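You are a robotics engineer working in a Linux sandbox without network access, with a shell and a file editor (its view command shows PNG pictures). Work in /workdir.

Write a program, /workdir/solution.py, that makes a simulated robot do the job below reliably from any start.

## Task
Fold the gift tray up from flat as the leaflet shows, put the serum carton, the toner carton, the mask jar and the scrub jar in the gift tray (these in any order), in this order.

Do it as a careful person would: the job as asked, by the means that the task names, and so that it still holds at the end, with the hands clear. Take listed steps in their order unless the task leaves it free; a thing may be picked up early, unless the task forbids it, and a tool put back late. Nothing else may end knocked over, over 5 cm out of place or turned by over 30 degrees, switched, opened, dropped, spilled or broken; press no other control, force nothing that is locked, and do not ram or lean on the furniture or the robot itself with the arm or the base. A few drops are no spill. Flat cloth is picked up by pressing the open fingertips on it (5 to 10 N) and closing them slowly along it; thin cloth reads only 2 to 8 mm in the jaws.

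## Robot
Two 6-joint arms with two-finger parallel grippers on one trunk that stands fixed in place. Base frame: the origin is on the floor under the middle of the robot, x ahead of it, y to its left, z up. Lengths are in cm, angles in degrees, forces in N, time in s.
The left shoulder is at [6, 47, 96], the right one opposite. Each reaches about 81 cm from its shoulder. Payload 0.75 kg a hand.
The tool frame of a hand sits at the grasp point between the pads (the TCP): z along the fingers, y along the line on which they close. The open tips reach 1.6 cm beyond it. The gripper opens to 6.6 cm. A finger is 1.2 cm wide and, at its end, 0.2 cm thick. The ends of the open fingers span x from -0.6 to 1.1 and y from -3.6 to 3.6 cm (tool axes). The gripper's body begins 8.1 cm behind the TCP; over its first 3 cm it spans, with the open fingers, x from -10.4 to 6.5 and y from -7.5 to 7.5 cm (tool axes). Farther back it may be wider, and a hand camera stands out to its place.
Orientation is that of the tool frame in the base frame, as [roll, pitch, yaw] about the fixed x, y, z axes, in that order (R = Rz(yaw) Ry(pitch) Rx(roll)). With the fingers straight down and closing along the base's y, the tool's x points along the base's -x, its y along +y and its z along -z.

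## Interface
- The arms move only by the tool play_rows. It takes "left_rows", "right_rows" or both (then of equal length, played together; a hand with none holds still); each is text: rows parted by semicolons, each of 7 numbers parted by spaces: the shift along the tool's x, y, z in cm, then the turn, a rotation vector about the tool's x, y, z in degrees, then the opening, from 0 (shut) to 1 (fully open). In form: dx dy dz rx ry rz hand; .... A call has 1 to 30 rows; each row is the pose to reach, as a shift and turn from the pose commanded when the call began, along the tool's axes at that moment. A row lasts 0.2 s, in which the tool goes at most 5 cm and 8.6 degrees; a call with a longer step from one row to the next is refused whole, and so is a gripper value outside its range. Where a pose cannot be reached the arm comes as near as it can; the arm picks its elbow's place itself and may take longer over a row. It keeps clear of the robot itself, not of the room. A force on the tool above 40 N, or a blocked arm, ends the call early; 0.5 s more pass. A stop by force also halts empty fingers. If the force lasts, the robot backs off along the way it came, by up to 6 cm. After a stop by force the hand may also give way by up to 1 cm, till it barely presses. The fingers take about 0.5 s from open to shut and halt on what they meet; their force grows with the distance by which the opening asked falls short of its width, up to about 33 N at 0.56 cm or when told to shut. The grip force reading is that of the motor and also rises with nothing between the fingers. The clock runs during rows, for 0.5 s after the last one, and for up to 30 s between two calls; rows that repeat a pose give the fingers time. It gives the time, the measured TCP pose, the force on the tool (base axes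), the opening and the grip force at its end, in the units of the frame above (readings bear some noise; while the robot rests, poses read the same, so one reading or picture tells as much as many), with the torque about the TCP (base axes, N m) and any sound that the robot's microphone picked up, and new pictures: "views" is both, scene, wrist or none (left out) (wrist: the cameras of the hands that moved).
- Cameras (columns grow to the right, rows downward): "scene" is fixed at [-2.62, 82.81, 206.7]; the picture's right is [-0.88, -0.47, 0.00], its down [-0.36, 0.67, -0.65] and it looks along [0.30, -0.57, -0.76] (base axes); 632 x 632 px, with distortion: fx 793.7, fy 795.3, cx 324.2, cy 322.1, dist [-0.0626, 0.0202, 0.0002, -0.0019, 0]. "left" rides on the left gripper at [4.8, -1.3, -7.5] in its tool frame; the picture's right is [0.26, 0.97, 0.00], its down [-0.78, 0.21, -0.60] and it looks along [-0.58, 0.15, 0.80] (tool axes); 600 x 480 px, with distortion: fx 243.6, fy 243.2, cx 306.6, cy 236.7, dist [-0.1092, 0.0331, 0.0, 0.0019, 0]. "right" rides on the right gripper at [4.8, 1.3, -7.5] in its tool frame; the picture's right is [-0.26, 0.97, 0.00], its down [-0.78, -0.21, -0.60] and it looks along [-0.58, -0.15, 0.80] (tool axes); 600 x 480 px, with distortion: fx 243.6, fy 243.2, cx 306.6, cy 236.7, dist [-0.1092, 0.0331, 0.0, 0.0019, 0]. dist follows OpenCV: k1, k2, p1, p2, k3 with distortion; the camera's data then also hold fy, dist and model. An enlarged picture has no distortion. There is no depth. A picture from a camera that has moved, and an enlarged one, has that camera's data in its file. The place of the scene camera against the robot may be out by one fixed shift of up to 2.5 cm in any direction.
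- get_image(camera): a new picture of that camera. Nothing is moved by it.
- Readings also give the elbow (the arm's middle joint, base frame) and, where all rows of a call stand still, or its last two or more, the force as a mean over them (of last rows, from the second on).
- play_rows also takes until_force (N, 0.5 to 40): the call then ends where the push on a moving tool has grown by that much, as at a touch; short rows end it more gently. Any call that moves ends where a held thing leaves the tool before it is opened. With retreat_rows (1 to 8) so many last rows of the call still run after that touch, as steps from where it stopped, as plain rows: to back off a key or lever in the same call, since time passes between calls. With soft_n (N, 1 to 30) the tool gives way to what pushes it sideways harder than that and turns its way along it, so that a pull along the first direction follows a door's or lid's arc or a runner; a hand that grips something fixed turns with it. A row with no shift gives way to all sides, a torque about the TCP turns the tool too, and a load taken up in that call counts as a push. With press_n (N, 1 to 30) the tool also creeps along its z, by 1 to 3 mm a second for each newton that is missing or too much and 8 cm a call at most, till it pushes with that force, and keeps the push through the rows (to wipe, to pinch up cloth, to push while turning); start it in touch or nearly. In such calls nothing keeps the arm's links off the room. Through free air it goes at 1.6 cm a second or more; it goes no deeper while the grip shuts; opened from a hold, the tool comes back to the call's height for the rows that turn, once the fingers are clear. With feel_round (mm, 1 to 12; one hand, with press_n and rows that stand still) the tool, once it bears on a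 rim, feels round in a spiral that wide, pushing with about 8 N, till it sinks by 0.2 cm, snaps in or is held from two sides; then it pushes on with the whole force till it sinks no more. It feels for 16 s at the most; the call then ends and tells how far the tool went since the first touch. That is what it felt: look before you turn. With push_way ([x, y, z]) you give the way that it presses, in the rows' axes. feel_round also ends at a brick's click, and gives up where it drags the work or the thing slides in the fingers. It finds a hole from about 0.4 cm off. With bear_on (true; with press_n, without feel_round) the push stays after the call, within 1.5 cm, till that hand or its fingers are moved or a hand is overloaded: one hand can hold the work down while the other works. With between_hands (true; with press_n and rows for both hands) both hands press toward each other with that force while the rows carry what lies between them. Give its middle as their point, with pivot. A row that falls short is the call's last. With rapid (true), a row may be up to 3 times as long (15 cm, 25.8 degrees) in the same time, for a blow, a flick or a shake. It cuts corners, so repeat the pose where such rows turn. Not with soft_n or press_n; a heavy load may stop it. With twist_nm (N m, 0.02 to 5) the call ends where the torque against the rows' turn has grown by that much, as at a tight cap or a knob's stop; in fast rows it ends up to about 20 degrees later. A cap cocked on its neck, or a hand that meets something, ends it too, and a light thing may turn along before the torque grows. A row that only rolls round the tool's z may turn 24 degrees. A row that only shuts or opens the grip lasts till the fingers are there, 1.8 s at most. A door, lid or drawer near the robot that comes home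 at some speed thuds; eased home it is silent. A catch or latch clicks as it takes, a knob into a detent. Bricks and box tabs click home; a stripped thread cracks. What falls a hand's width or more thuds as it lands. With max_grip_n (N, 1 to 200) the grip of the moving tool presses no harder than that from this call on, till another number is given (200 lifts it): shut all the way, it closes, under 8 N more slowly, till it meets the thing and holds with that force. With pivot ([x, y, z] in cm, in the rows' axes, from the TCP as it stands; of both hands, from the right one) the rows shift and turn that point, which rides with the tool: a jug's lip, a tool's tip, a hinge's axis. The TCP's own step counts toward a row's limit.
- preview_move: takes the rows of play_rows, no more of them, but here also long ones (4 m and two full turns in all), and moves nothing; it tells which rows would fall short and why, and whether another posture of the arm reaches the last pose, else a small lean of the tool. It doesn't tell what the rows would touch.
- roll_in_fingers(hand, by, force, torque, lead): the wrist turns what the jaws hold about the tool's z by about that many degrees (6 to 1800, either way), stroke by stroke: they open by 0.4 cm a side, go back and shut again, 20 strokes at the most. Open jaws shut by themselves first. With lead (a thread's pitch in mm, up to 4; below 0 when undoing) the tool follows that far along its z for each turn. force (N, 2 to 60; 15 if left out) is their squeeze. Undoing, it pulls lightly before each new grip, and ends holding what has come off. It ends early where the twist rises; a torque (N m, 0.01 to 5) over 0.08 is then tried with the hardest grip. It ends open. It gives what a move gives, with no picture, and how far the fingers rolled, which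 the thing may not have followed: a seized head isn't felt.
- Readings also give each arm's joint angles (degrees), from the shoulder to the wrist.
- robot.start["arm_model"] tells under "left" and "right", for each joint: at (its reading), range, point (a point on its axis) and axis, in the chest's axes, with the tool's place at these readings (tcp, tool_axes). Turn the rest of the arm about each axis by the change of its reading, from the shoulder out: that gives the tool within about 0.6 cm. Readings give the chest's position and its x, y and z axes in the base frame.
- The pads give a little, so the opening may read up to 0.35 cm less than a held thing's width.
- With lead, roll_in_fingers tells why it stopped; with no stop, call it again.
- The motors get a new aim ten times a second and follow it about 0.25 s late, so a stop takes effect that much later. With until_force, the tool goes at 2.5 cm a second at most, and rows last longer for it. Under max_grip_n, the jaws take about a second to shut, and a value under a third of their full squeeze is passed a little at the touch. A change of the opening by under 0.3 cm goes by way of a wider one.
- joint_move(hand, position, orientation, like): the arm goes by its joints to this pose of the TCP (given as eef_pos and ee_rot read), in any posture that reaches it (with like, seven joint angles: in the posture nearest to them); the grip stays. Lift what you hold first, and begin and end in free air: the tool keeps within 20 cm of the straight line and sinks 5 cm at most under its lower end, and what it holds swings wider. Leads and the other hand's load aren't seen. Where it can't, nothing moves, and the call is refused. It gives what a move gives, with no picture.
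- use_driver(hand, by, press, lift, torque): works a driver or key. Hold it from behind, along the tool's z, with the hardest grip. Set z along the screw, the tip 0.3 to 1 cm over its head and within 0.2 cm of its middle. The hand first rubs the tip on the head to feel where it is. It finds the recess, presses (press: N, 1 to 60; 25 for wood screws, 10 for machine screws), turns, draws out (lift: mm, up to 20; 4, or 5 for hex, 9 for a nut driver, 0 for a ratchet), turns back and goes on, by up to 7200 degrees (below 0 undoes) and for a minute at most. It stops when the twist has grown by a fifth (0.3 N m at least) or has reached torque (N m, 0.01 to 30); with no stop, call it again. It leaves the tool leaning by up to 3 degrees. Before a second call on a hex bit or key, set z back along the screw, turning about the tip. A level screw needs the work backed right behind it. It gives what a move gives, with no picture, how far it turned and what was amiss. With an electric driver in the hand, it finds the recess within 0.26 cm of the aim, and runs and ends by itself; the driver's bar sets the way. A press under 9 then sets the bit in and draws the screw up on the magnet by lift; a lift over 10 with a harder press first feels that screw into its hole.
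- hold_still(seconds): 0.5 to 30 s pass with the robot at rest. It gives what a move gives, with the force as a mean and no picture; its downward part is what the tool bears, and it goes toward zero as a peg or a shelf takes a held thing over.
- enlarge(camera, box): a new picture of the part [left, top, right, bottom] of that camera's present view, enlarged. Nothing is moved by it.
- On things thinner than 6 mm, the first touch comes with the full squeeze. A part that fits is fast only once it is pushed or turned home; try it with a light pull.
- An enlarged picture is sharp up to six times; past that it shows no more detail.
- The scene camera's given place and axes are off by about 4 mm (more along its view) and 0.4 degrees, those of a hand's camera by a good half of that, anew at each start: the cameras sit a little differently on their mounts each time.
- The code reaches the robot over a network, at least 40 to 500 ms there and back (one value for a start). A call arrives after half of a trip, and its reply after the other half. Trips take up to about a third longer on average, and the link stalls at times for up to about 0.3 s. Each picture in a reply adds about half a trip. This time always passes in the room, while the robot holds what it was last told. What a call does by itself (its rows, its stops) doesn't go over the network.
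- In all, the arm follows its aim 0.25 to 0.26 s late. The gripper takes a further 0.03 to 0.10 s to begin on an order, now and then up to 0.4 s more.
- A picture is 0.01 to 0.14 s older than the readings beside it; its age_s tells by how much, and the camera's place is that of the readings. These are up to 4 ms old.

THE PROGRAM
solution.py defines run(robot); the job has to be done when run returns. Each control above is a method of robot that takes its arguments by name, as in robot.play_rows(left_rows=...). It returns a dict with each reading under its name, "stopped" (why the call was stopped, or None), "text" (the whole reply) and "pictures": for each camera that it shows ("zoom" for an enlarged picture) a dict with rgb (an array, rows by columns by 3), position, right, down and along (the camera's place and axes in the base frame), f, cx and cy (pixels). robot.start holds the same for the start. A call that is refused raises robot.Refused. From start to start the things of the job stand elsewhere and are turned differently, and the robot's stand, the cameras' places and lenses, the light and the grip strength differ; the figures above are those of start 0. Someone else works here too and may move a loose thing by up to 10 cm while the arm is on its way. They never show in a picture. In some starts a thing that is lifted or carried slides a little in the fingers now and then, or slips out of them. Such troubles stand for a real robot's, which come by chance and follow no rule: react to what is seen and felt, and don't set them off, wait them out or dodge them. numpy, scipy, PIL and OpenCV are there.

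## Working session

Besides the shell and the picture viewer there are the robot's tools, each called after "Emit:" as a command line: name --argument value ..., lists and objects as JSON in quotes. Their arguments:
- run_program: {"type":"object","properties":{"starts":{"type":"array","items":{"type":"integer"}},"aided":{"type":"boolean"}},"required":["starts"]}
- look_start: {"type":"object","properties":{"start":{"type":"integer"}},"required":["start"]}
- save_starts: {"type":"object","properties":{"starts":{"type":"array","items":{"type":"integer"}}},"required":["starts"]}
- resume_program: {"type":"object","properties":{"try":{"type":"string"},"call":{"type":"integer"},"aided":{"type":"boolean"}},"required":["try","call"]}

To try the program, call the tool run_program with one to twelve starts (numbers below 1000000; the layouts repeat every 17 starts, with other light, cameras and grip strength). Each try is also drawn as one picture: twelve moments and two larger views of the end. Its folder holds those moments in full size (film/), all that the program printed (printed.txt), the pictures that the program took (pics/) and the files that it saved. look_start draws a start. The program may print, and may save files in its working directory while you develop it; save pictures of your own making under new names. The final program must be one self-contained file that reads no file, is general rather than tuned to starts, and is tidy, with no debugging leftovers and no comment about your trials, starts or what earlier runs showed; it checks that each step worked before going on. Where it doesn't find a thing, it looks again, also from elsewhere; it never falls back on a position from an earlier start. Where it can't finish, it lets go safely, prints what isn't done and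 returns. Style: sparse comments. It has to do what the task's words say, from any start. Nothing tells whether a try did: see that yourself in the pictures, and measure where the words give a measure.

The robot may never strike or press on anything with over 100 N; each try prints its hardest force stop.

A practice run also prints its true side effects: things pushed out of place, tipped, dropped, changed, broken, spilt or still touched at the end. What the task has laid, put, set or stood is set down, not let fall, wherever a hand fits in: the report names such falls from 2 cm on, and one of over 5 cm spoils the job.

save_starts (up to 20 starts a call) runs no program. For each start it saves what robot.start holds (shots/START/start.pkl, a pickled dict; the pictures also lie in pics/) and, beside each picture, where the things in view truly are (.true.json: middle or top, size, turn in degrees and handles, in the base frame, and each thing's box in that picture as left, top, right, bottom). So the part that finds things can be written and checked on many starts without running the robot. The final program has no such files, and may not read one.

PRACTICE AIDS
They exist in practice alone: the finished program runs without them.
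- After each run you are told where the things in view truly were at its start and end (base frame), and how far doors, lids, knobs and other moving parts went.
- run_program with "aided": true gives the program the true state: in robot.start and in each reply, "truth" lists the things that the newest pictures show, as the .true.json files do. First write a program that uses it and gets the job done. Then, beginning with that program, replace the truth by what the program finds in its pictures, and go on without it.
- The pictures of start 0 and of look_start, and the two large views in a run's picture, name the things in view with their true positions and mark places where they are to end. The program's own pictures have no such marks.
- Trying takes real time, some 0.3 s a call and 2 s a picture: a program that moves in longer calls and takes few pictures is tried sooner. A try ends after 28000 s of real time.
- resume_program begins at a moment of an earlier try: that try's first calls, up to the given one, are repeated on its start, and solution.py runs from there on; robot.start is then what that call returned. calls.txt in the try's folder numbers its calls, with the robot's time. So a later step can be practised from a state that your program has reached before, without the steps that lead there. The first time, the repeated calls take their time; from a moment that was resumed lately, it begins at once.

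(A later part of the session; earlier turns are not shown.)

View /tmp/m0.png

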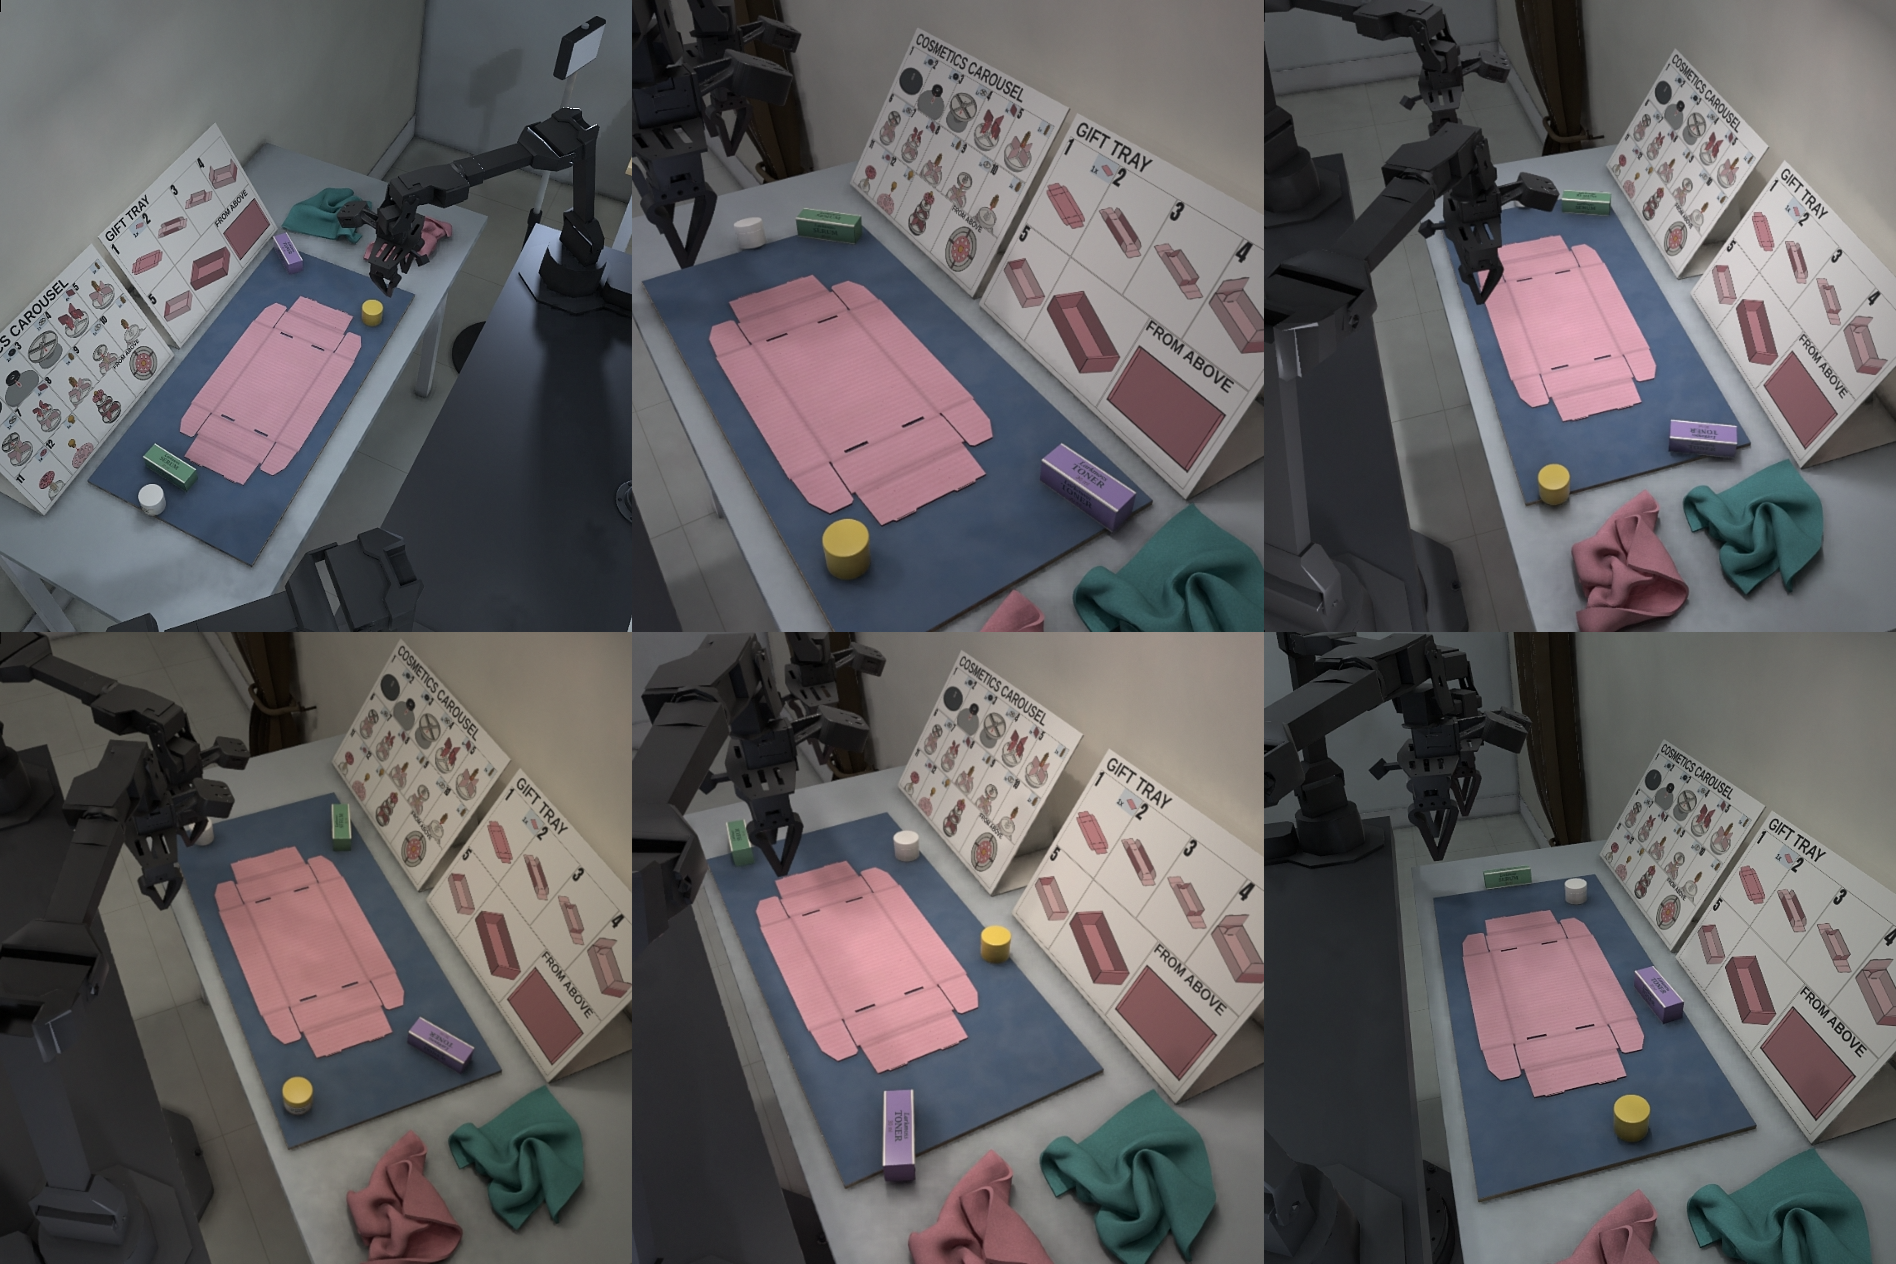

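View /tmp/m1.png

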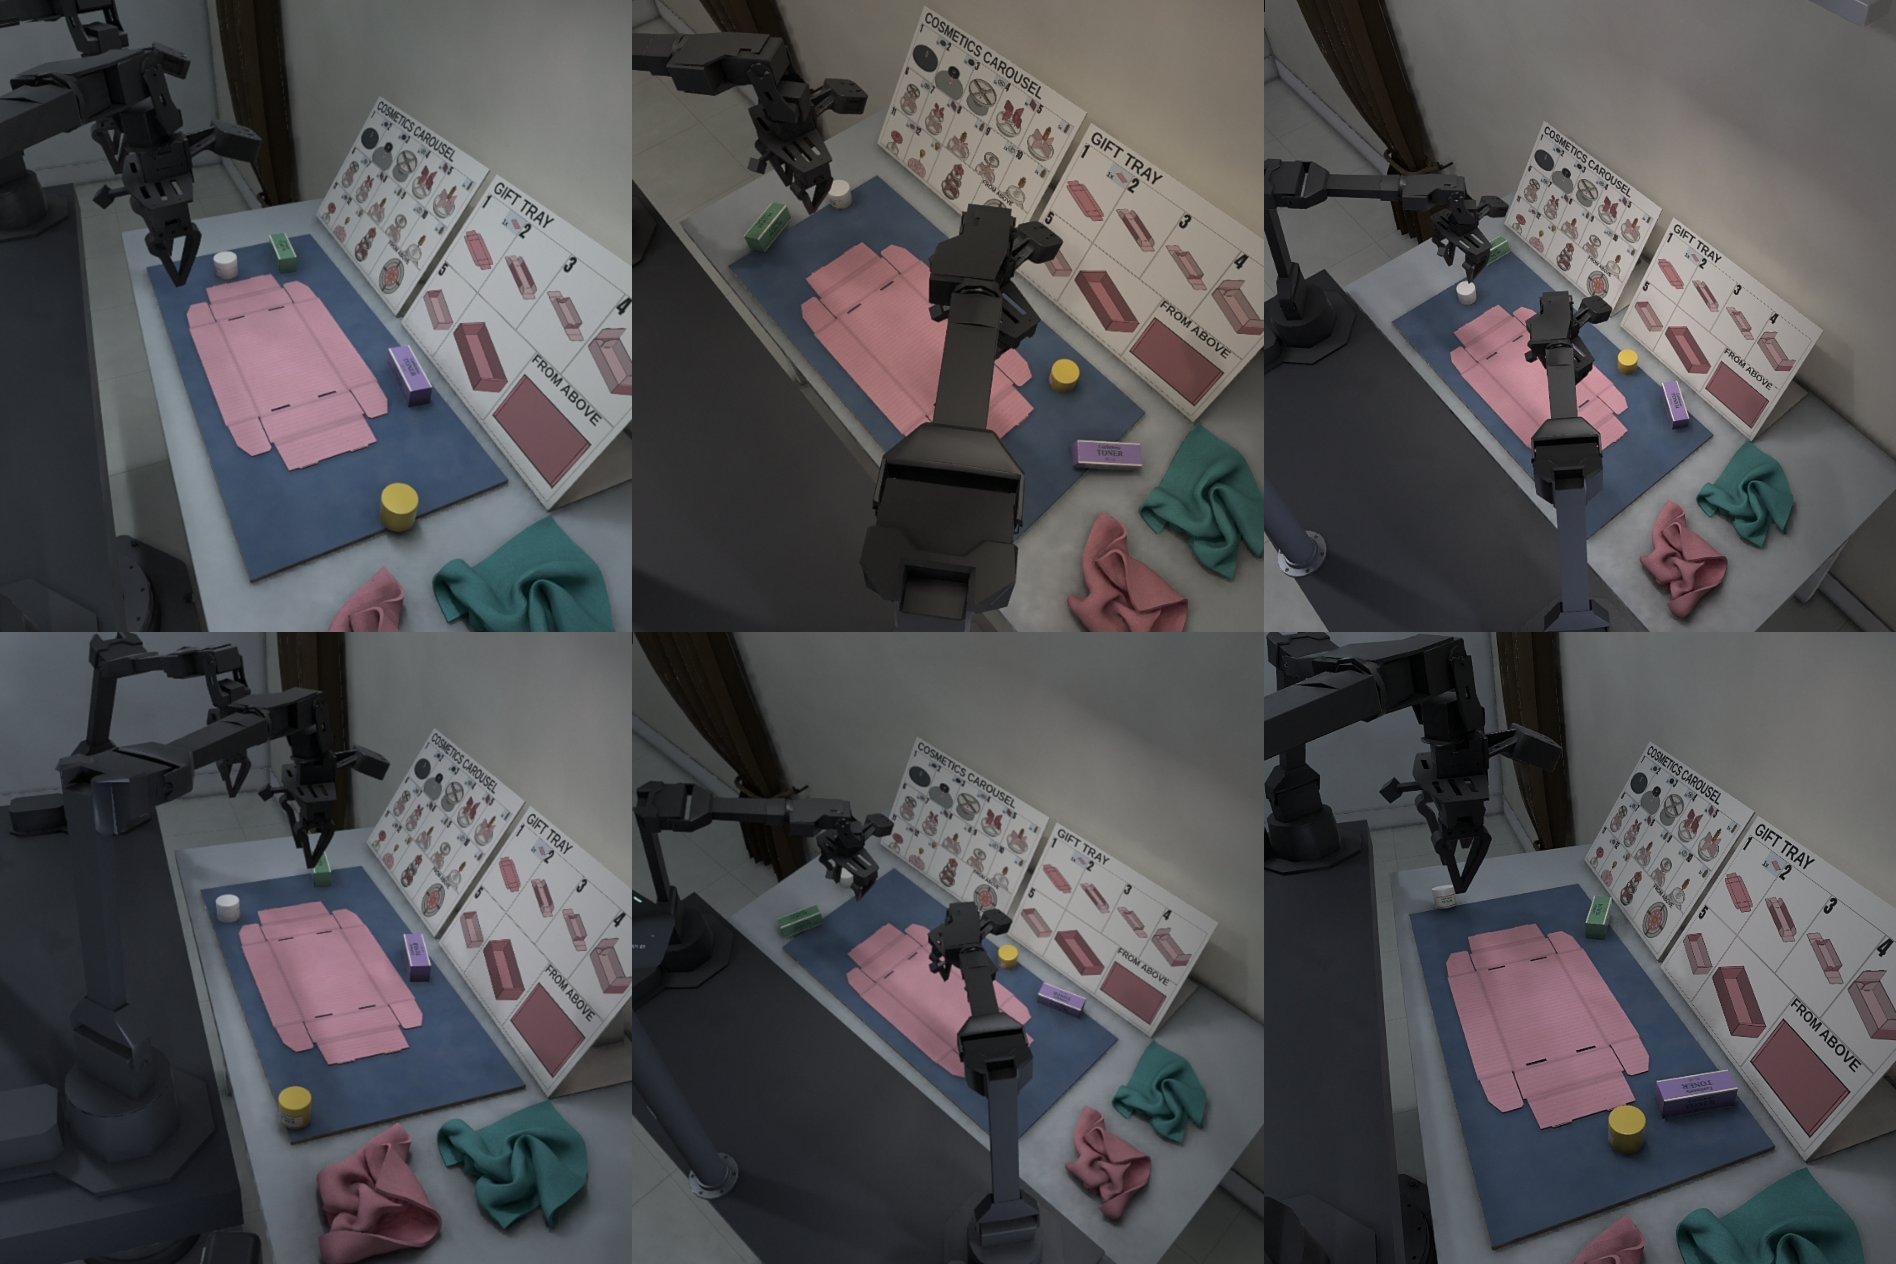

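View /tmp/m2.png

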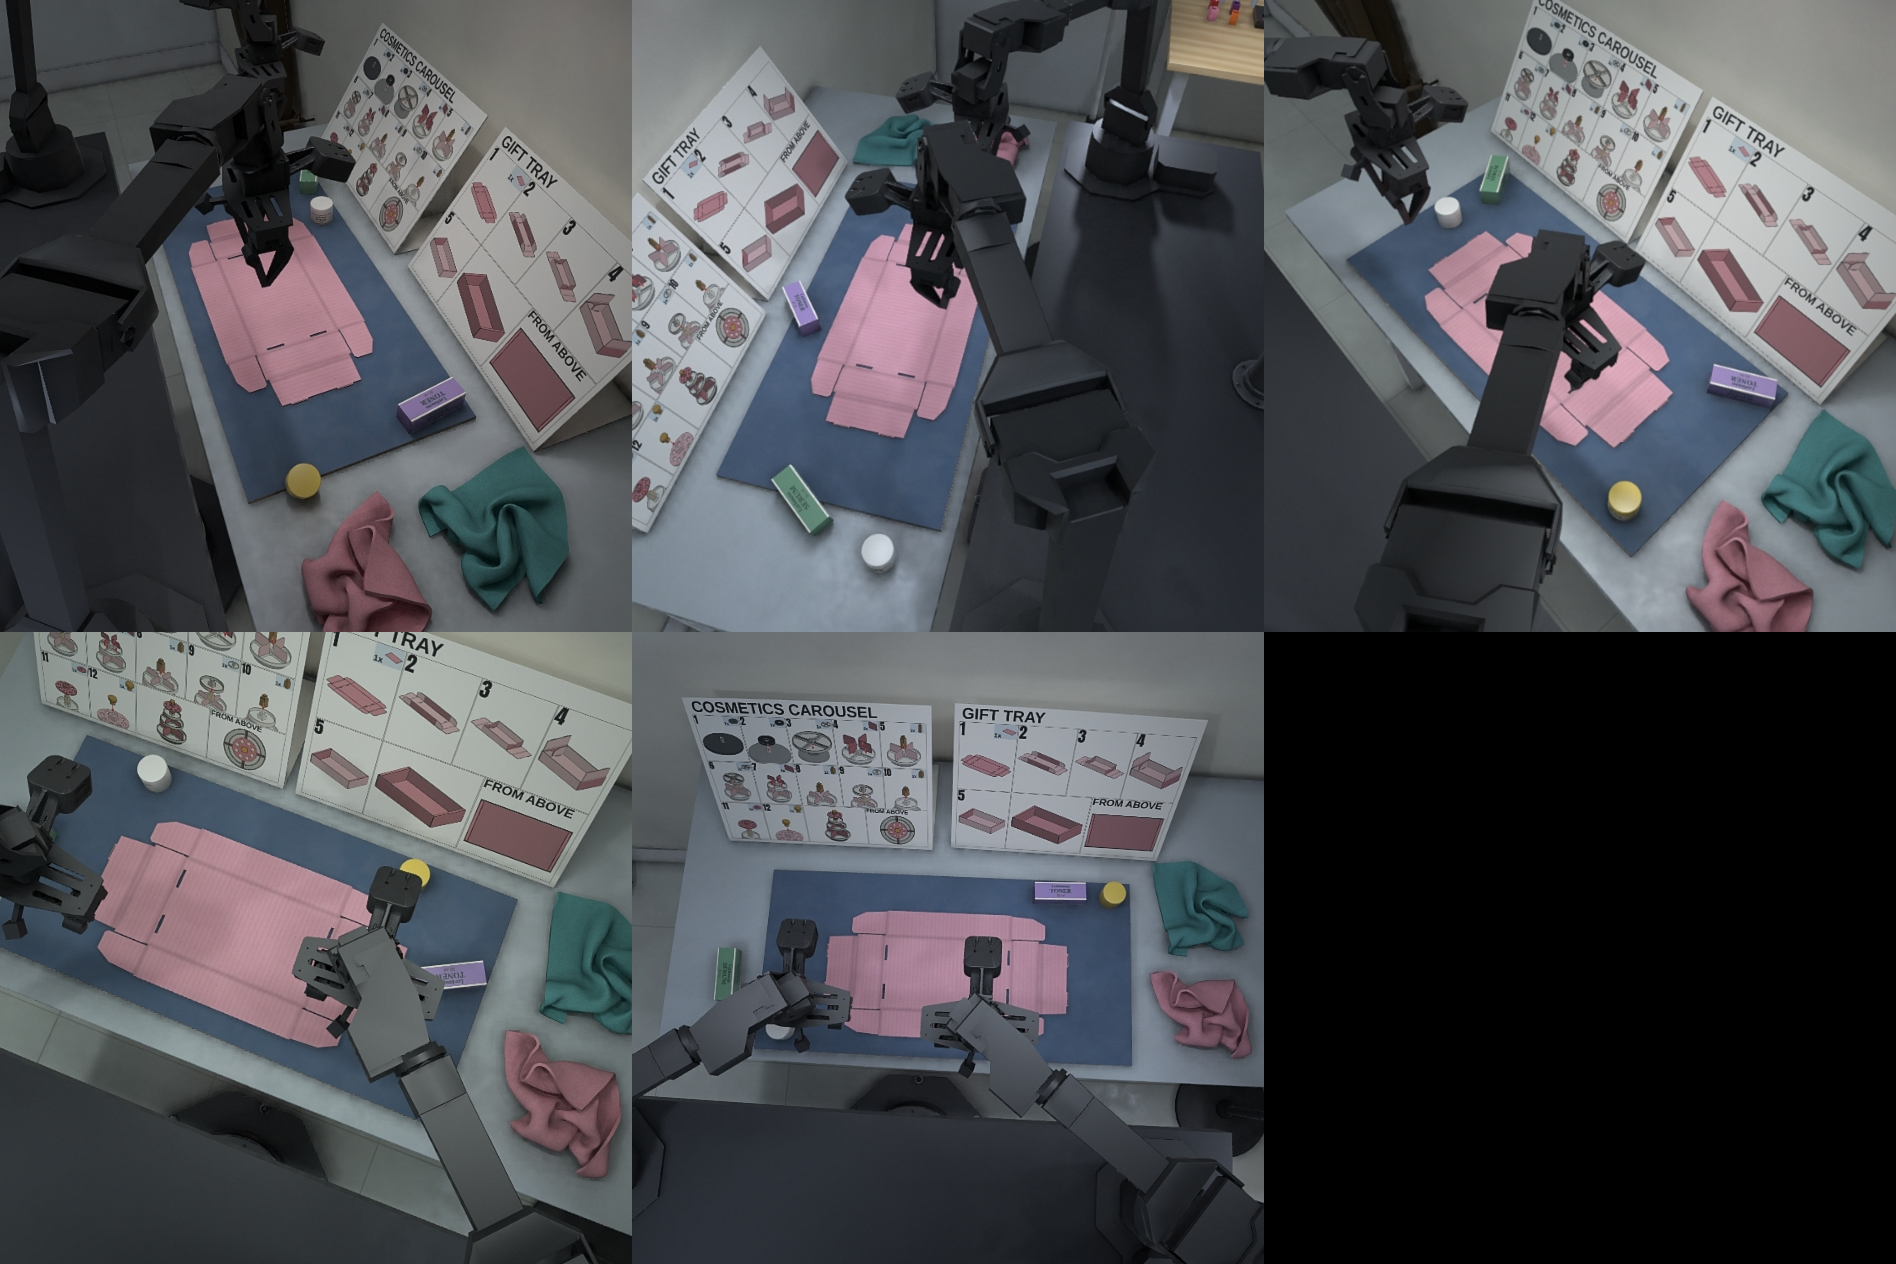

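```bash
cd /workdir; cat > /tmp/lst.py <<'E'
import json,pickle
for i in range(17):
    T={}
    for c in ['left','right','scene']:
        for t in json.load(open(f'shots/{i}/pics/000_{c}.true.json'))['things']: T[t['name']]=t
    d=pickle.load(open(f'shots/{i}/start.pkl','rb'))
    print(i,'L',d['left_eef_pos'],'R',d['right_eef_pos'],'cam',d['pictures']['scene']['position'], d['chest position'])
    for n,t in T.items():
        if 'size' in t and 'centre' in t: print('    ',n,t['centre'],t['size'],t['yaw'])
E
python3 /tmp/lst.py
```

```text
0 L [31.56, 72.73, 103.97] R [33.05, -12.33, 102.39] cam [ -2.62  82.81 206.7 ] [0.01, 0.0, 95.99]
     gift tray [51.9, 1.5, 74.9] [25.1, 14.3, 0.3] -90.0
     serum carton [58.6, 28.6, 76.5] [10.0, 3.5, 3.5] 174.0
     toner carton [66.9, -30.9, 76.5] [10.0, 3.5, 3.5] 141.0
     mask jar [57.6, 35.8, 76.8] [4.5, 4.5, 4.0] 168.0
     scrub jar [41.6, -23.2, 76.8] [4.5, 4.5, 4.0] 66.0
     blue work board [53.9, 1.5, 74.4] [72.0, 36.0, 0.8] -90.0
1 L [42.19, 28.69, 99.21] R [28.01, -6.93, 107.08] cam [ 16.54 -67.17 140.47] [-0.01, 0.01, 95.98]
     gift tray [45.1, 3.4, 74.9] [25.1, 14.3, 0.3] -89.0
     serum carton [58.5, 36.5, 76.5] [10.0, 3.5, 3.5] -46.0
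     toner carton [59.5, -27.9, 76.5] [10.0, 3.5, 3.5] -76.0
     mask jar [46.7, 41.1, 76.4] [4.5, 4.5, 4.0] -160.0
     scrub jar [34.1, -22.1, 76.8] [4.5, 4.5, 4.0] 171.0
     blue work board [47.1, 3.5, 74.4] [72.0, 36.0, 0.8] -89.0
2 L [35.55, 22.06, 104.88] R [32.75, -13.07, 103.55] cam [ 21.61 -91.88 170.4 ] [-0.01, -0.0, 96.01]
     gift tray [50.0, 5.8, 74.9] [25.1, 14.3, 0.3] -90.0
     serum carton [64.5, 36.3, 76.5] [10.0, 3.5, 3.5] -25.0
     toner carton [62.3, -28.4, 76.5] [10.0, 3.5, 3.5] 155.0
     mask jar [52.9, 42.6, 76.6] [4.5, 4.5, 4.0] 169.0
     scrub jar [38.5, -29.7, 76.8] [4.5, 4.5, 4.0] 110.0
     blue work board [52.0, 5.8, 74.4] [72.0, 36.0, 0.8] -90.0
3 L [34.31, 8.21, 98.2] R [26.45, -11.63, 107.35] cam [ 19.05 -86.74 184.12] [0.02, 0.02, 95.99]
     gift tray [50.0, -3.4, 74.9] [25.1, 14.3, 0.3] -91.0
     serum carton [67.0, 19.8, 76.5] [10.0, 3.5, 3.5] 68.0
     toner carton [61.5, -32.8, 76.5] [10.0, 3.5, 3.5] 122.0
     mask jar [41.1, 29.2, 76.8] [4.5, 4.5, 4.0] 154.0
     scrub jar [37.4, -32.6, 76.8] [4.5, 4.5, 4.0] -24.0
     blue work board [52.0, -3.4, 74.4] [72.0, 36.0, 0.8] -91.0
4 L [42.17, 27.06, 99.3] R [28.14, -6.28, 104.61] cam [ 19.16 -67.67 144.78] [-0.01, 0.0, 95.99]
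     gift tray [39.2, 6.1, 74.9] [25.1, 14.3, 0.3] -88.0
     serum carton [29.0, 41.6, 76.5] [10.0, 3.5, 3.5] 84.0
     toner carton [32.0, -27.8, 76.5] [10.0, 3.5, 3.5] -112.0
     mask jar [55.9, 26.7, 76.8] [4.5, 4.5, 4.0] 121.0
     scrub jar [57.7, -3.8, 76.8] [4.5, 4.5, 4.0] -161.0
     blue work board [41.2, 6.2, 74.4] [72.0, 36.0, 0.8] -88.0
5 L [32.21, 14.53, 102.09] R [26.56, -11.43, 107.26] cam [ 23.63 -77.11 135.66] [0.0, 0.0, 96.01]
     gift tray [39.6, -3.1, 74.9] [25.1, 14.3, 0.3] -91.0
     serum carton [40.7, 34.6, 76.2] [10.0, 3.5, 3.5] -3.0
     toner carton [56.2, -12.9, 76.5] [10.0, 3.5, 3.5] -84.0
     mask jar [52.8, 22.7, 76.8] [4.5, 4.5, 4.0] 162.0
     scrub jar [43.4, -34.9, 76.8] [4.5, 4.5, 4.0] 140.0
     blue work board [41.6, -3.2, 74.4] [72.0, 36.0, 0.8] -91.0
6 L [27.64, 8.62, 108.01] R [31.1, -16.82, 104.37] cam [ 25.38 -74.78 137.7 ] [0.01, 0.02, 96.01]
     gift tray [46.1, -2.9, 74.9] [25.1, 14.3, 0.3] -88.0
     serum carton [55.9, 25.2, 76.5] [10.0, 3.5, 3.5] -95.0
     toner carton [63.0, -16.7, 76.5] [10.0, 3.5, 3.5] -97.0
     mask jar [43.8, 24.1, 76.8] [4.5, 4.5, 4.0] -99.0
     scrub jar [50.7, -37.8, 76.8] [4.5, 4.5, 4.0] 113.0
     blue work board [48.1, -2.8, 74.4] [72.0, 36.0, 0.8] -88.0
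7 L [32.94, 12.83, 103.89] R [37.54, -18.11, 98.95] cam [ 12.25 -46.79 164.15] [0.01, -0.01, 96.02]
     gift tray [38.6, -2.1, 74.9] [25.1, 14.3, 0.3] -90.0
     serum carton [33.0, 35.6, 76.3] [10.0, 3.5, 3.5] 27.0
     toner carton [47.7, -38.5, 76.5] [10.0, 3.5, 3.5] -43.0
     mask jar [48.2, 32.8, 76.8] [4.5, 4.5, 4.0] -82.0
     scrub jar [52.5, -24.9, 76.8] [4.5, 4.5, 4.0] -165.0
     blue work board [40.6, -2.1, 74.4] [72.0, 36.0, 0.8] -90.0
8 L [34.77, 23.24, 101.62] R [34.0, -9.27, 100.39] cam [-17.85 -75.69 222.2 ] [-0.01, 0.01, 96.01]
     gift tray [39.5, 7.0, 74.9] [25.1, 14.3, 0.3] -90.0
     serum carton [54.2, 44.7, 76.2] [10.0, 3.5, 3.5] 179.0
     toner carton [57.5, -18.8, 76.5] [10.0, 3.5, 3.5] -120.0
     mask jar [41.7, 36.9, 76.8] [4.5, 4.5, 4.0] 107.0
     scrub jar [57.3, -3.8, 76.8] [4.5, 4.5, 4.0] 95.0
9 L [28.52, 4.96, 105.64] R [35.4, -22.19, 105.38] cam [  10.92 -115.68  153.7 ] [-0.0, -0.0, 96.0]
     gift tray [40.9, -10.8, 74.9] [25.1, 14.3, 0.3] -88.0
     serum carton [49.4, 23.9, 76.5] [10.0, 3.5, 3.5] 82.0
     toner carton [57.3, -13.1, 76.5] [10.0, 3.5, 3.5] 77.0
     mask jar [27.7, 11.8, 76.8] [4.5, 4.5, 4.0] 101.0
     scrub jar [28.0, -43.3, 76.8] [4.5, 4.5, 4.0] -46.0
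     blue work board [42.9, -10.7, 74.4] [72.0, 36.0, 0.8] -88.0
10 L [35.21, 22.54, 99.86] R [33.93, -9.54, 97.34] cam [-29.84 -69.06 222.88] [0.0, 0.01, 95.99]
     gift tray [39.9, 2.4, 74.9] [25.1, 14.3, 0.3] -91.0
     serum carton [32.2, 40.6, 76.3] [10.0, 3.5, 3.5] -22.0
     toner carton [57.2, -19.3, 76.5] [10.0, 3.5, 3.5] 108.0
     mask jar [49.6, 43.4, 76.0] [4.5, 4.5, 4.0] 176.0
     scrub jar [57.8, -2.9, 76.8] [4.5, 4.5, 4.0] -123.0
11 L [34.06, 9.34, 99.57] R [30.26, -18.32, 107.61] cam [ 23.33 -76.59 135.72] [0.03, -0.01, 96.0]
     gift tray [40.8, -5.7, 74.9] [25.1, 14.3, 0.3] -88.0
     serum carton [58.0, 13.9, 76.5] [10.0, 3.5, 3.5] 62.0
     toner carton [55.6, -31.4, 76.5] [10.0, 3.5, 3.5] 173.0
     mask jar [30.9, 31.0, 76.5] [4.5, 4.5, 4.0] 8.0
     scrub jar [44.8, -34.0, 76.8] [4.5, 4.5, 4.0] -128.0
     blue work board [42.8, -5.7, 74.4] [72.0, 36.0, 0.8] -88.0
12 L [45.43, 27.62, 97.91] R [33.06, -12.29, 102.55] cam [ 21.21 -62.69 149.65] [-0.01, -0.01, 95.99]
     gift tray [39.4, 7.7, 74.9] [25.1, 14.3, 0.3] -89.0
     serum carton [57.1, 38.0, 76.5] [10.0, 3.5, 3.5] -114.0
     toner carton [53.9, -24.5, 76.5] [10.0, 3.5, 3.5] -171.0
     mask jar [54.9, 24.8, 76.8] [4.5, 4.5, 4.0] -25.0
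     scrub jar [31.9, -29.3, 76.6] [4.5, 4.5, 4.0] 155.0
13 L [26.88, 10.84, 106.63] R [26.96, -10.38, 106.72] cam [ 15.21  57.92 162.2 ] [-0.01, 0.01, 96.01]
     gift tray [39.0, -5.0, 74.9] [25.1, 14.3, 0.3] -89.0
     serum carton [43.3, 32.0, 76.4] [10.0, 3.5, 3.5] -35.0
     toner carton [57.4, -1.2, 76.5] [10.0, 3.5, 3.5] 132.0
     mask jar [30.1, 36.4, 76.0] [4.5, 4.5, 4.0] -174.0
     scrub jar [31.5, -32.0, 76.8] [4.5, 4.5, 4.0] -93.0
     blue work board [41.0, -5.0, 74.4] [72.0, 36.0, 0.8] -89.0
14 L [34.01, 9.56, 101.78] R [35.86, -21.32, 97.36] cam [ 13.7  -52.98 162.76] [-0.01, -0.02, 96.01]
     gift tray [45.8, -4.2, 74.9] [25.1, 14.3, 0.3] -88.0
     serum carton [60.1, 27.7, 76.5] [10.0, 3.5, 3.5] 41.0
     toner carton [61.4, -34.0, 76.5] [10.0, 3.5, 3.5] 122.0
     mask jar [48.1, 26.3, 76.8] [4.5, 4.5, 4.0] 167.0
     scrub jar [35.3, -34.9, 76.8] [4.5, 4.5, 4.0] -84.0
     blue work board [47.8, -4.1, 74.4] [72.0, 36.0, 0.8] -88.0
15 L [36.13, 20.94, 103.58] R [39.45, -13.22, 97.26] cam [ 27.37 -14.08 177.03] [0.01, 0.01, 96.0]
     gift tray [46.1, 6.9, 74.9] [25.1, 14.3, 0.3] -91.0
     serum carton [48.4, 44.5, 76.4] [10.0, 3.5, 3.5] -94.0
     toner carton [49.9, -23.4, 76.5] [10.0, 3.5, 3.5] 117.0
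     mask jar [63.6, 28.7, 76.8] [4.5, 4.5, 4.0] -133.0
     scrub jar [62.2, -13.6, 76.8] [4.5, 4.5, 4.0] -41.0
16 L [33.72, 10.57, 97.45] R [31.76, -15.43, 101.37] cam [ 26.08 -10.82 181.94] [-0.0, -0.03, 96.0]
     gift tray [43.8, -9.3, 74.9] [25.1, 14.3, 0.3] -89.0
     serum carton [41.3, 32.9, 75.7] [10.0, 3.5, 3.5] -177.0
     toner carton [60.9, -30.5, 76.5] [10.0, 3.5, 3.5] -88.0
     mask jar [31.8, 21.2, 76.8] [4.5, 4.5, 4.0] 28.0
     scrub jar [61.0, -40.9, 76.8] [4.5, 4.5, 4.0] 49.0
     blue work board [45.8, -9.3, 74.4] [72.0, 36.0, 0.8] -89.0
```

```bash
cd /workdir; cat > solution.py <<'E'
import numpy as np
def run(robot):
    print(robot.start.get('truth'))
    r=robot.enlarge(camera='scene',box=[310,60,590,240])
    r=robot.enlarge(camera='scene',box=[320,80,450,170])
    r=robot.enlarge(camera='scene',box=[440,80,570,170])
    r=robot.enlarge(camera='scene',box=[310,150,460,240])
    r=robot.enlarge(camera='scene',box=[180,270,320,410])
    r=robot.enlarge(camera='scene',box=[340,270,480,410])
    print(r['text'])
    print({k:v for k,v in r['pictures']['zoom'].items() if k!='rgb'})
    print([m for m in dir(robot) if not m.startswith('_')])
E
```

```text
(no output)
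```

Emit:
run_program --starts '[16]' --aided true

```text
start 16: the program ran to its end; ended at 2 s after 6 calls; force stops 0; side effects: none; picture: runs/002_start16/film.png
truly, at the start (base frame, cm): gift tray middle [43.8, -9.3, 74.9], turned -89.0 degrees; serum carton middle [41.3, 32.9, 75.7], turned -177.0 degrees; gift tray inside top [44.2, -9.3, 75.1], turned -89.0 degrees; toner carton middle [60.9, -30.5, 76.5], turned -88.0 degrees; mask jar middle [31.8, 21.2, 76.8], turned 28.0 degrees; scrub jar middle [61.0, -40.9, 76.8], turned 49.0 degrees; gift tray left front ear middle [34.1, 6.0, 74.9], turned to 0.0 degrees (shut 90.0, open 0.0); gift tray left inner wall middle [43.6, 11.6, 74.9], turned to 0.0 degrees (shut 90.0, open 0.0); gift tray left wall top middle [43.6, 8.7, 74.9], turned to 0.0 degrees (shut 90.0, open 0.0); gift tray left outer wall middle [43.7, 5.9, 74.9], turned to 0.0 degrees (shut 90.0, open 0.0); gift tray front wall middle [34.1, -9.4, 74.9], turned to 0.0 degrees (shut 90.0, open 0.0); gift tray right front ear middle [34.4, -24.8, 74.9], turned to 0.0 degrees (shut 90.0, open 0.0); gift tray left back ear middle [53.3, 6.2, 74.9], turned to 0.0 degrees (shut 90.0, open 0.0); gift tray right outer wall middle [44.0, -24.4, 74.9], turned to 0.0 degrees (shut 90.0, open 0.0); blue work board middle [45.8, -9.3, 74.4], turned -89.0 degrees; gift tray right wall top middle [44.0, -27.3, 74.9], turned to 0.0 degrees (shut 90.0, open 0.0)
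truly, at the end (base frame, cm): gift tray middle [43.8, -9.3, 74.9], turned -89.0 degrees; serum carton middle [41.3, 32.9, 75.7], turned -177.0 degrees; gift tray inside top [44.2, -9.3, 75.1], turned -89.0 degrees; toner carton middle [60.9, -30.5, 76.5], turned -88.0 degrees; mask jar middle [31.8, 21.2, 76.8], turned 28.0 degrees; scrub jar middle [61.0, -40.9, 76.8], turned 49.0 degrees; gift tray left front ear middle [34.1, 6.0, 74.9], turned to 0.0 degrees (shut 90.0, open 0.0); gift tray left inner wall middle [43.6, 11.6, 74.9], turned to 0.0 degrees (shut 90.0, open 0.0); gift tray left wall top middle [43.6, 8.7, 74.9], turned to 0.0 degrees (shut 90.0, open 0.0); gift tray left outer wall middle [43.7, 5.9, 74.9], turned to 0.0 degrees (shut 90.0, open 0.0); gift tray front wall middle [34.1, -9.4, 74.9], turned to 0.0 degrees (shut 90.0, open 0.0); gift tray right front ear middle [34.4, -24.8, 74.9], turned to 0.0 degrees (shut 90.0, open 0.0); gift tray left back ear middle [53.3, 6.2, 74.9], turned to 0.0 degrees (shut 90.0, open 0.0); gift tray right outer wall middle [44.0, -24.4, 74.9], turned to 0.0 degrees (shut 90.0, open 0.0); blue work board middle [45.8, -9.3, 74.4], turned -89.0 degrees; gift tray right wall top middle [44.0, -27.3, 74.9], turned to 0.0 degrees (shut 90.0, open 0.0)
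truly, parts that move: gift tray left front ear turns from 90 (shut) to 0 (open) degrees: 0 at the start, 0 to 0 on the way, 0 at the end; gift tray left inner wall turns from 90 (shut) to 0 (open) degrees: 0 at the start, 0 to 0 on the way, 0 at the end; gift tray left wall top turns from 90 (shut) to 0 (open) degrees: 0 at the start, 0 to 0 on the way, 0 at the end; gift tray left outer wall turns from 90 (shut) to 0 (open) degrees: 0 at the start, 0 to 0 on the way, 0 at the end; gift tray front wall turns from 90 (shut) to 0 (open) degrees: 0 at the start, 0 to 0 on the way, 0 at the end; gift tray right front ear turns from 90 (shut) to 0 (open) degrees: 0 at the start, 0 to 0 on the way, 0 at the end; gift tray left back ear turns from 90 (shut) to 0 (open) degrees: 0 at the start, 0 to 0 on the way, 0 at the end; gift tray right outer wall turns from 90 (shut) to 0 (open) degrees: 0 at the start, 0 to 0 on the way, 0 at the end
 'yaw': -88.0, 'tilt': 0, 'foot_top_z': [74.8, 78.3]}, {'name': 'mask jar', 'centre': [31.8, 21.2, 76.8], 'size': [4.5, 4.5, 4.0], 'yaw': 28.0, 'tilt': 0, 'foot_top_z': [74.8, 78.8]}, {'name': 'scrub jar', 'centre': [61.0, -40.9, 76.8], 'size': [4.5, 4.5, 4.0], 'yaw': 49.0, 'tilt': 0, 'foot_top_z': [74.8, 78.8]}, {'name': 'gift tray left front ear', 'centre': [34.1, 6.0, 74.9], 'handles': [[34.5, 8.8, 74.9]], 'moves': 'turns', 'axis': [1.0, 0.01, 0.0], 'pivot': [33.9, 2.8, 74.9], 'now': 0.0, 'shut_open': [90.0, 0.0]}, {'name': 'gift tray left inner wall', 'centre': [43.6, 11.6, 74.9], 'handles': [[43.6, 13.3, 74.9]], 'moves': 'turns', 'axis': [1.0, 0.01, 0.0], 'pivot': [43.6, 9.1, 74.9], 'now': 0.0, 'shut_open': [90.0, 0.0]}, {'name': 'gift tray left wall top', 'centre': [43.6, 8.7, 74.9], 'moves': 'turns', 'axis': [1.0, 0.01, 0.0], 'pivot':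 [43.7, 8.4, 74.9], 'now': 0.0, 'shut_open': [90.0, 0.0]}, {'name': 'gift tray left outer wall', 'centre': [43.7, 5.9, 74.9], 'moves': 'turns', 'axis': [1.0, 0.01, 0.0], 'pivot': [43.7, 3.3, 74.9], 'now': 0.0, 'shut_open': [90.0, 0.0]}, {'name': 'gift tray front wall', 'centre': [34.1, -9.4, 74.9], 'moves': 'turns', 'axis': [-0.01, 1.0, 0.0], 'pivot': [36.7, -9.4, 74.9], 'now': 0.0, 'shut_open': [90.0, 0.0]}, {'name': 'gift tray right front ear', 'centre': [34.4, -24.8, 74.9], 'handles': [[34.9, -27.6, 74.9]], 'moves': 'turns', 'axis': [-1.0, -0.01, 0.0], 'pivot': [34.2, -21.6, 74.9], 'now': 0.0, 'shut_open': [90.0, 0.0]}, {'name': 'gift tray left back ear', 'centre': [53.3, 6.2, 74.9], 'handles': [[52.8, 9.0, 74.9]], 'moves': 'turns', 'axis': [1.0, 0.01, 0.0], 'pivot': [53.5, 3.1, 74.9], 'now': 0.0, 'shut_open': [90.0, 0.0]}, {'name': 'gift tray right outer wall', 'centre': [44.0, -24.4, 74.9], 'moves': 'turns', 'axis': [-1.0, -0.01, 0.0], 'pivot': [44.0, -21.9, 74.9], 'now': 0.0, 'shut_open': [90.0, 0.0]}, {'name': 'blue work board', 'centre': [45.8, -9.3, 74.4], 'size': [72.0, 36.0, 0.8], 'yaw': -89.0, 'tilt': 0, 'foot_top_z': [74.0, 74.8]}, {'name': 'gift tray right wall top', 'centre': [44.0, -27.3, 74.9], 'moves': 'turns', 'axis': [-1.0, -0.01, 0.0], 'pivot': [44.0, -27.0, 74.9], 'now': 0.0, 'shut_open': [90.0, 0.0]}]
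4.47 times; it has an f, cx and cy of its own
{'position': array([ 26.08, -10.82, 181.94]), 'right': array([ 0.0578, -0.9983,  0.    ]), 'down': array([-0.9811, -0.0568, -0.1847]), 'along': array([ 0.1844,  0.0107, -0.9828]), 'f': 2517.9, 'cx': -70.7, 'cy': 235.5, 'age_s': 0.04}
['Refused', 'start']
```

```bash
cd /workdir; ls -R runs/002_start16; cat runs/002_start16/calls.txt; python3 -c "
from PIL import Image
import glob
fs=sorted(glob.glob('runs/002_start16/pics/*zoom*.png'))
print(fs)
W=Image.new('RGB',(632*3,632*2))
for j,f in enumerate(fs): W.paste(Image.open(f),((j%3)*632,(j//3)*632))
W.save('/tmp/m.png')
"
```

```text
runs/002_start16:
calls.txt
film
film.png
pics
printed.txt
solution.py

runs/002_start16/film:
00_0s.png
01_0s.png
02_0s.png
03_0s.png
04_0s.png
05_0s.png
06_2s.png
07_2s.png
08_2s.png
09_2s.png
10_2s.png
11_2s.png

runs/002_start16/pics:
000_left.json
000_left.png
000_right.json
000_right.png
000_scene.json
000_scene.png
001_zoom.json
001_zoom.png
002_zoom.json
002_zoom.png
003_zoom.json
003_zoom.png
004_zoom.json
004_zoom.png
005_zoom.json
005_zoom.png
006_zoom.json
006_zoom.png
1 0.2 s enlarge
2 0.5 s enlarge
3 0.8 s enlarge
4 1.1 s enlarge
5 1.4 s enlarge
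6 1.7 s enlarge
['runs/002_start16/pics/001_zoom.png', 'runs/002_start16/pics/002_zoom.png', 'runs/002_start16/pics/003_zoom.png', 'runs/002_start16/pics/004_zoom.png', 'runs/002_start16/pics/005_zoom.png', 'runs/002_start16/pics/006_zoom.png']
```

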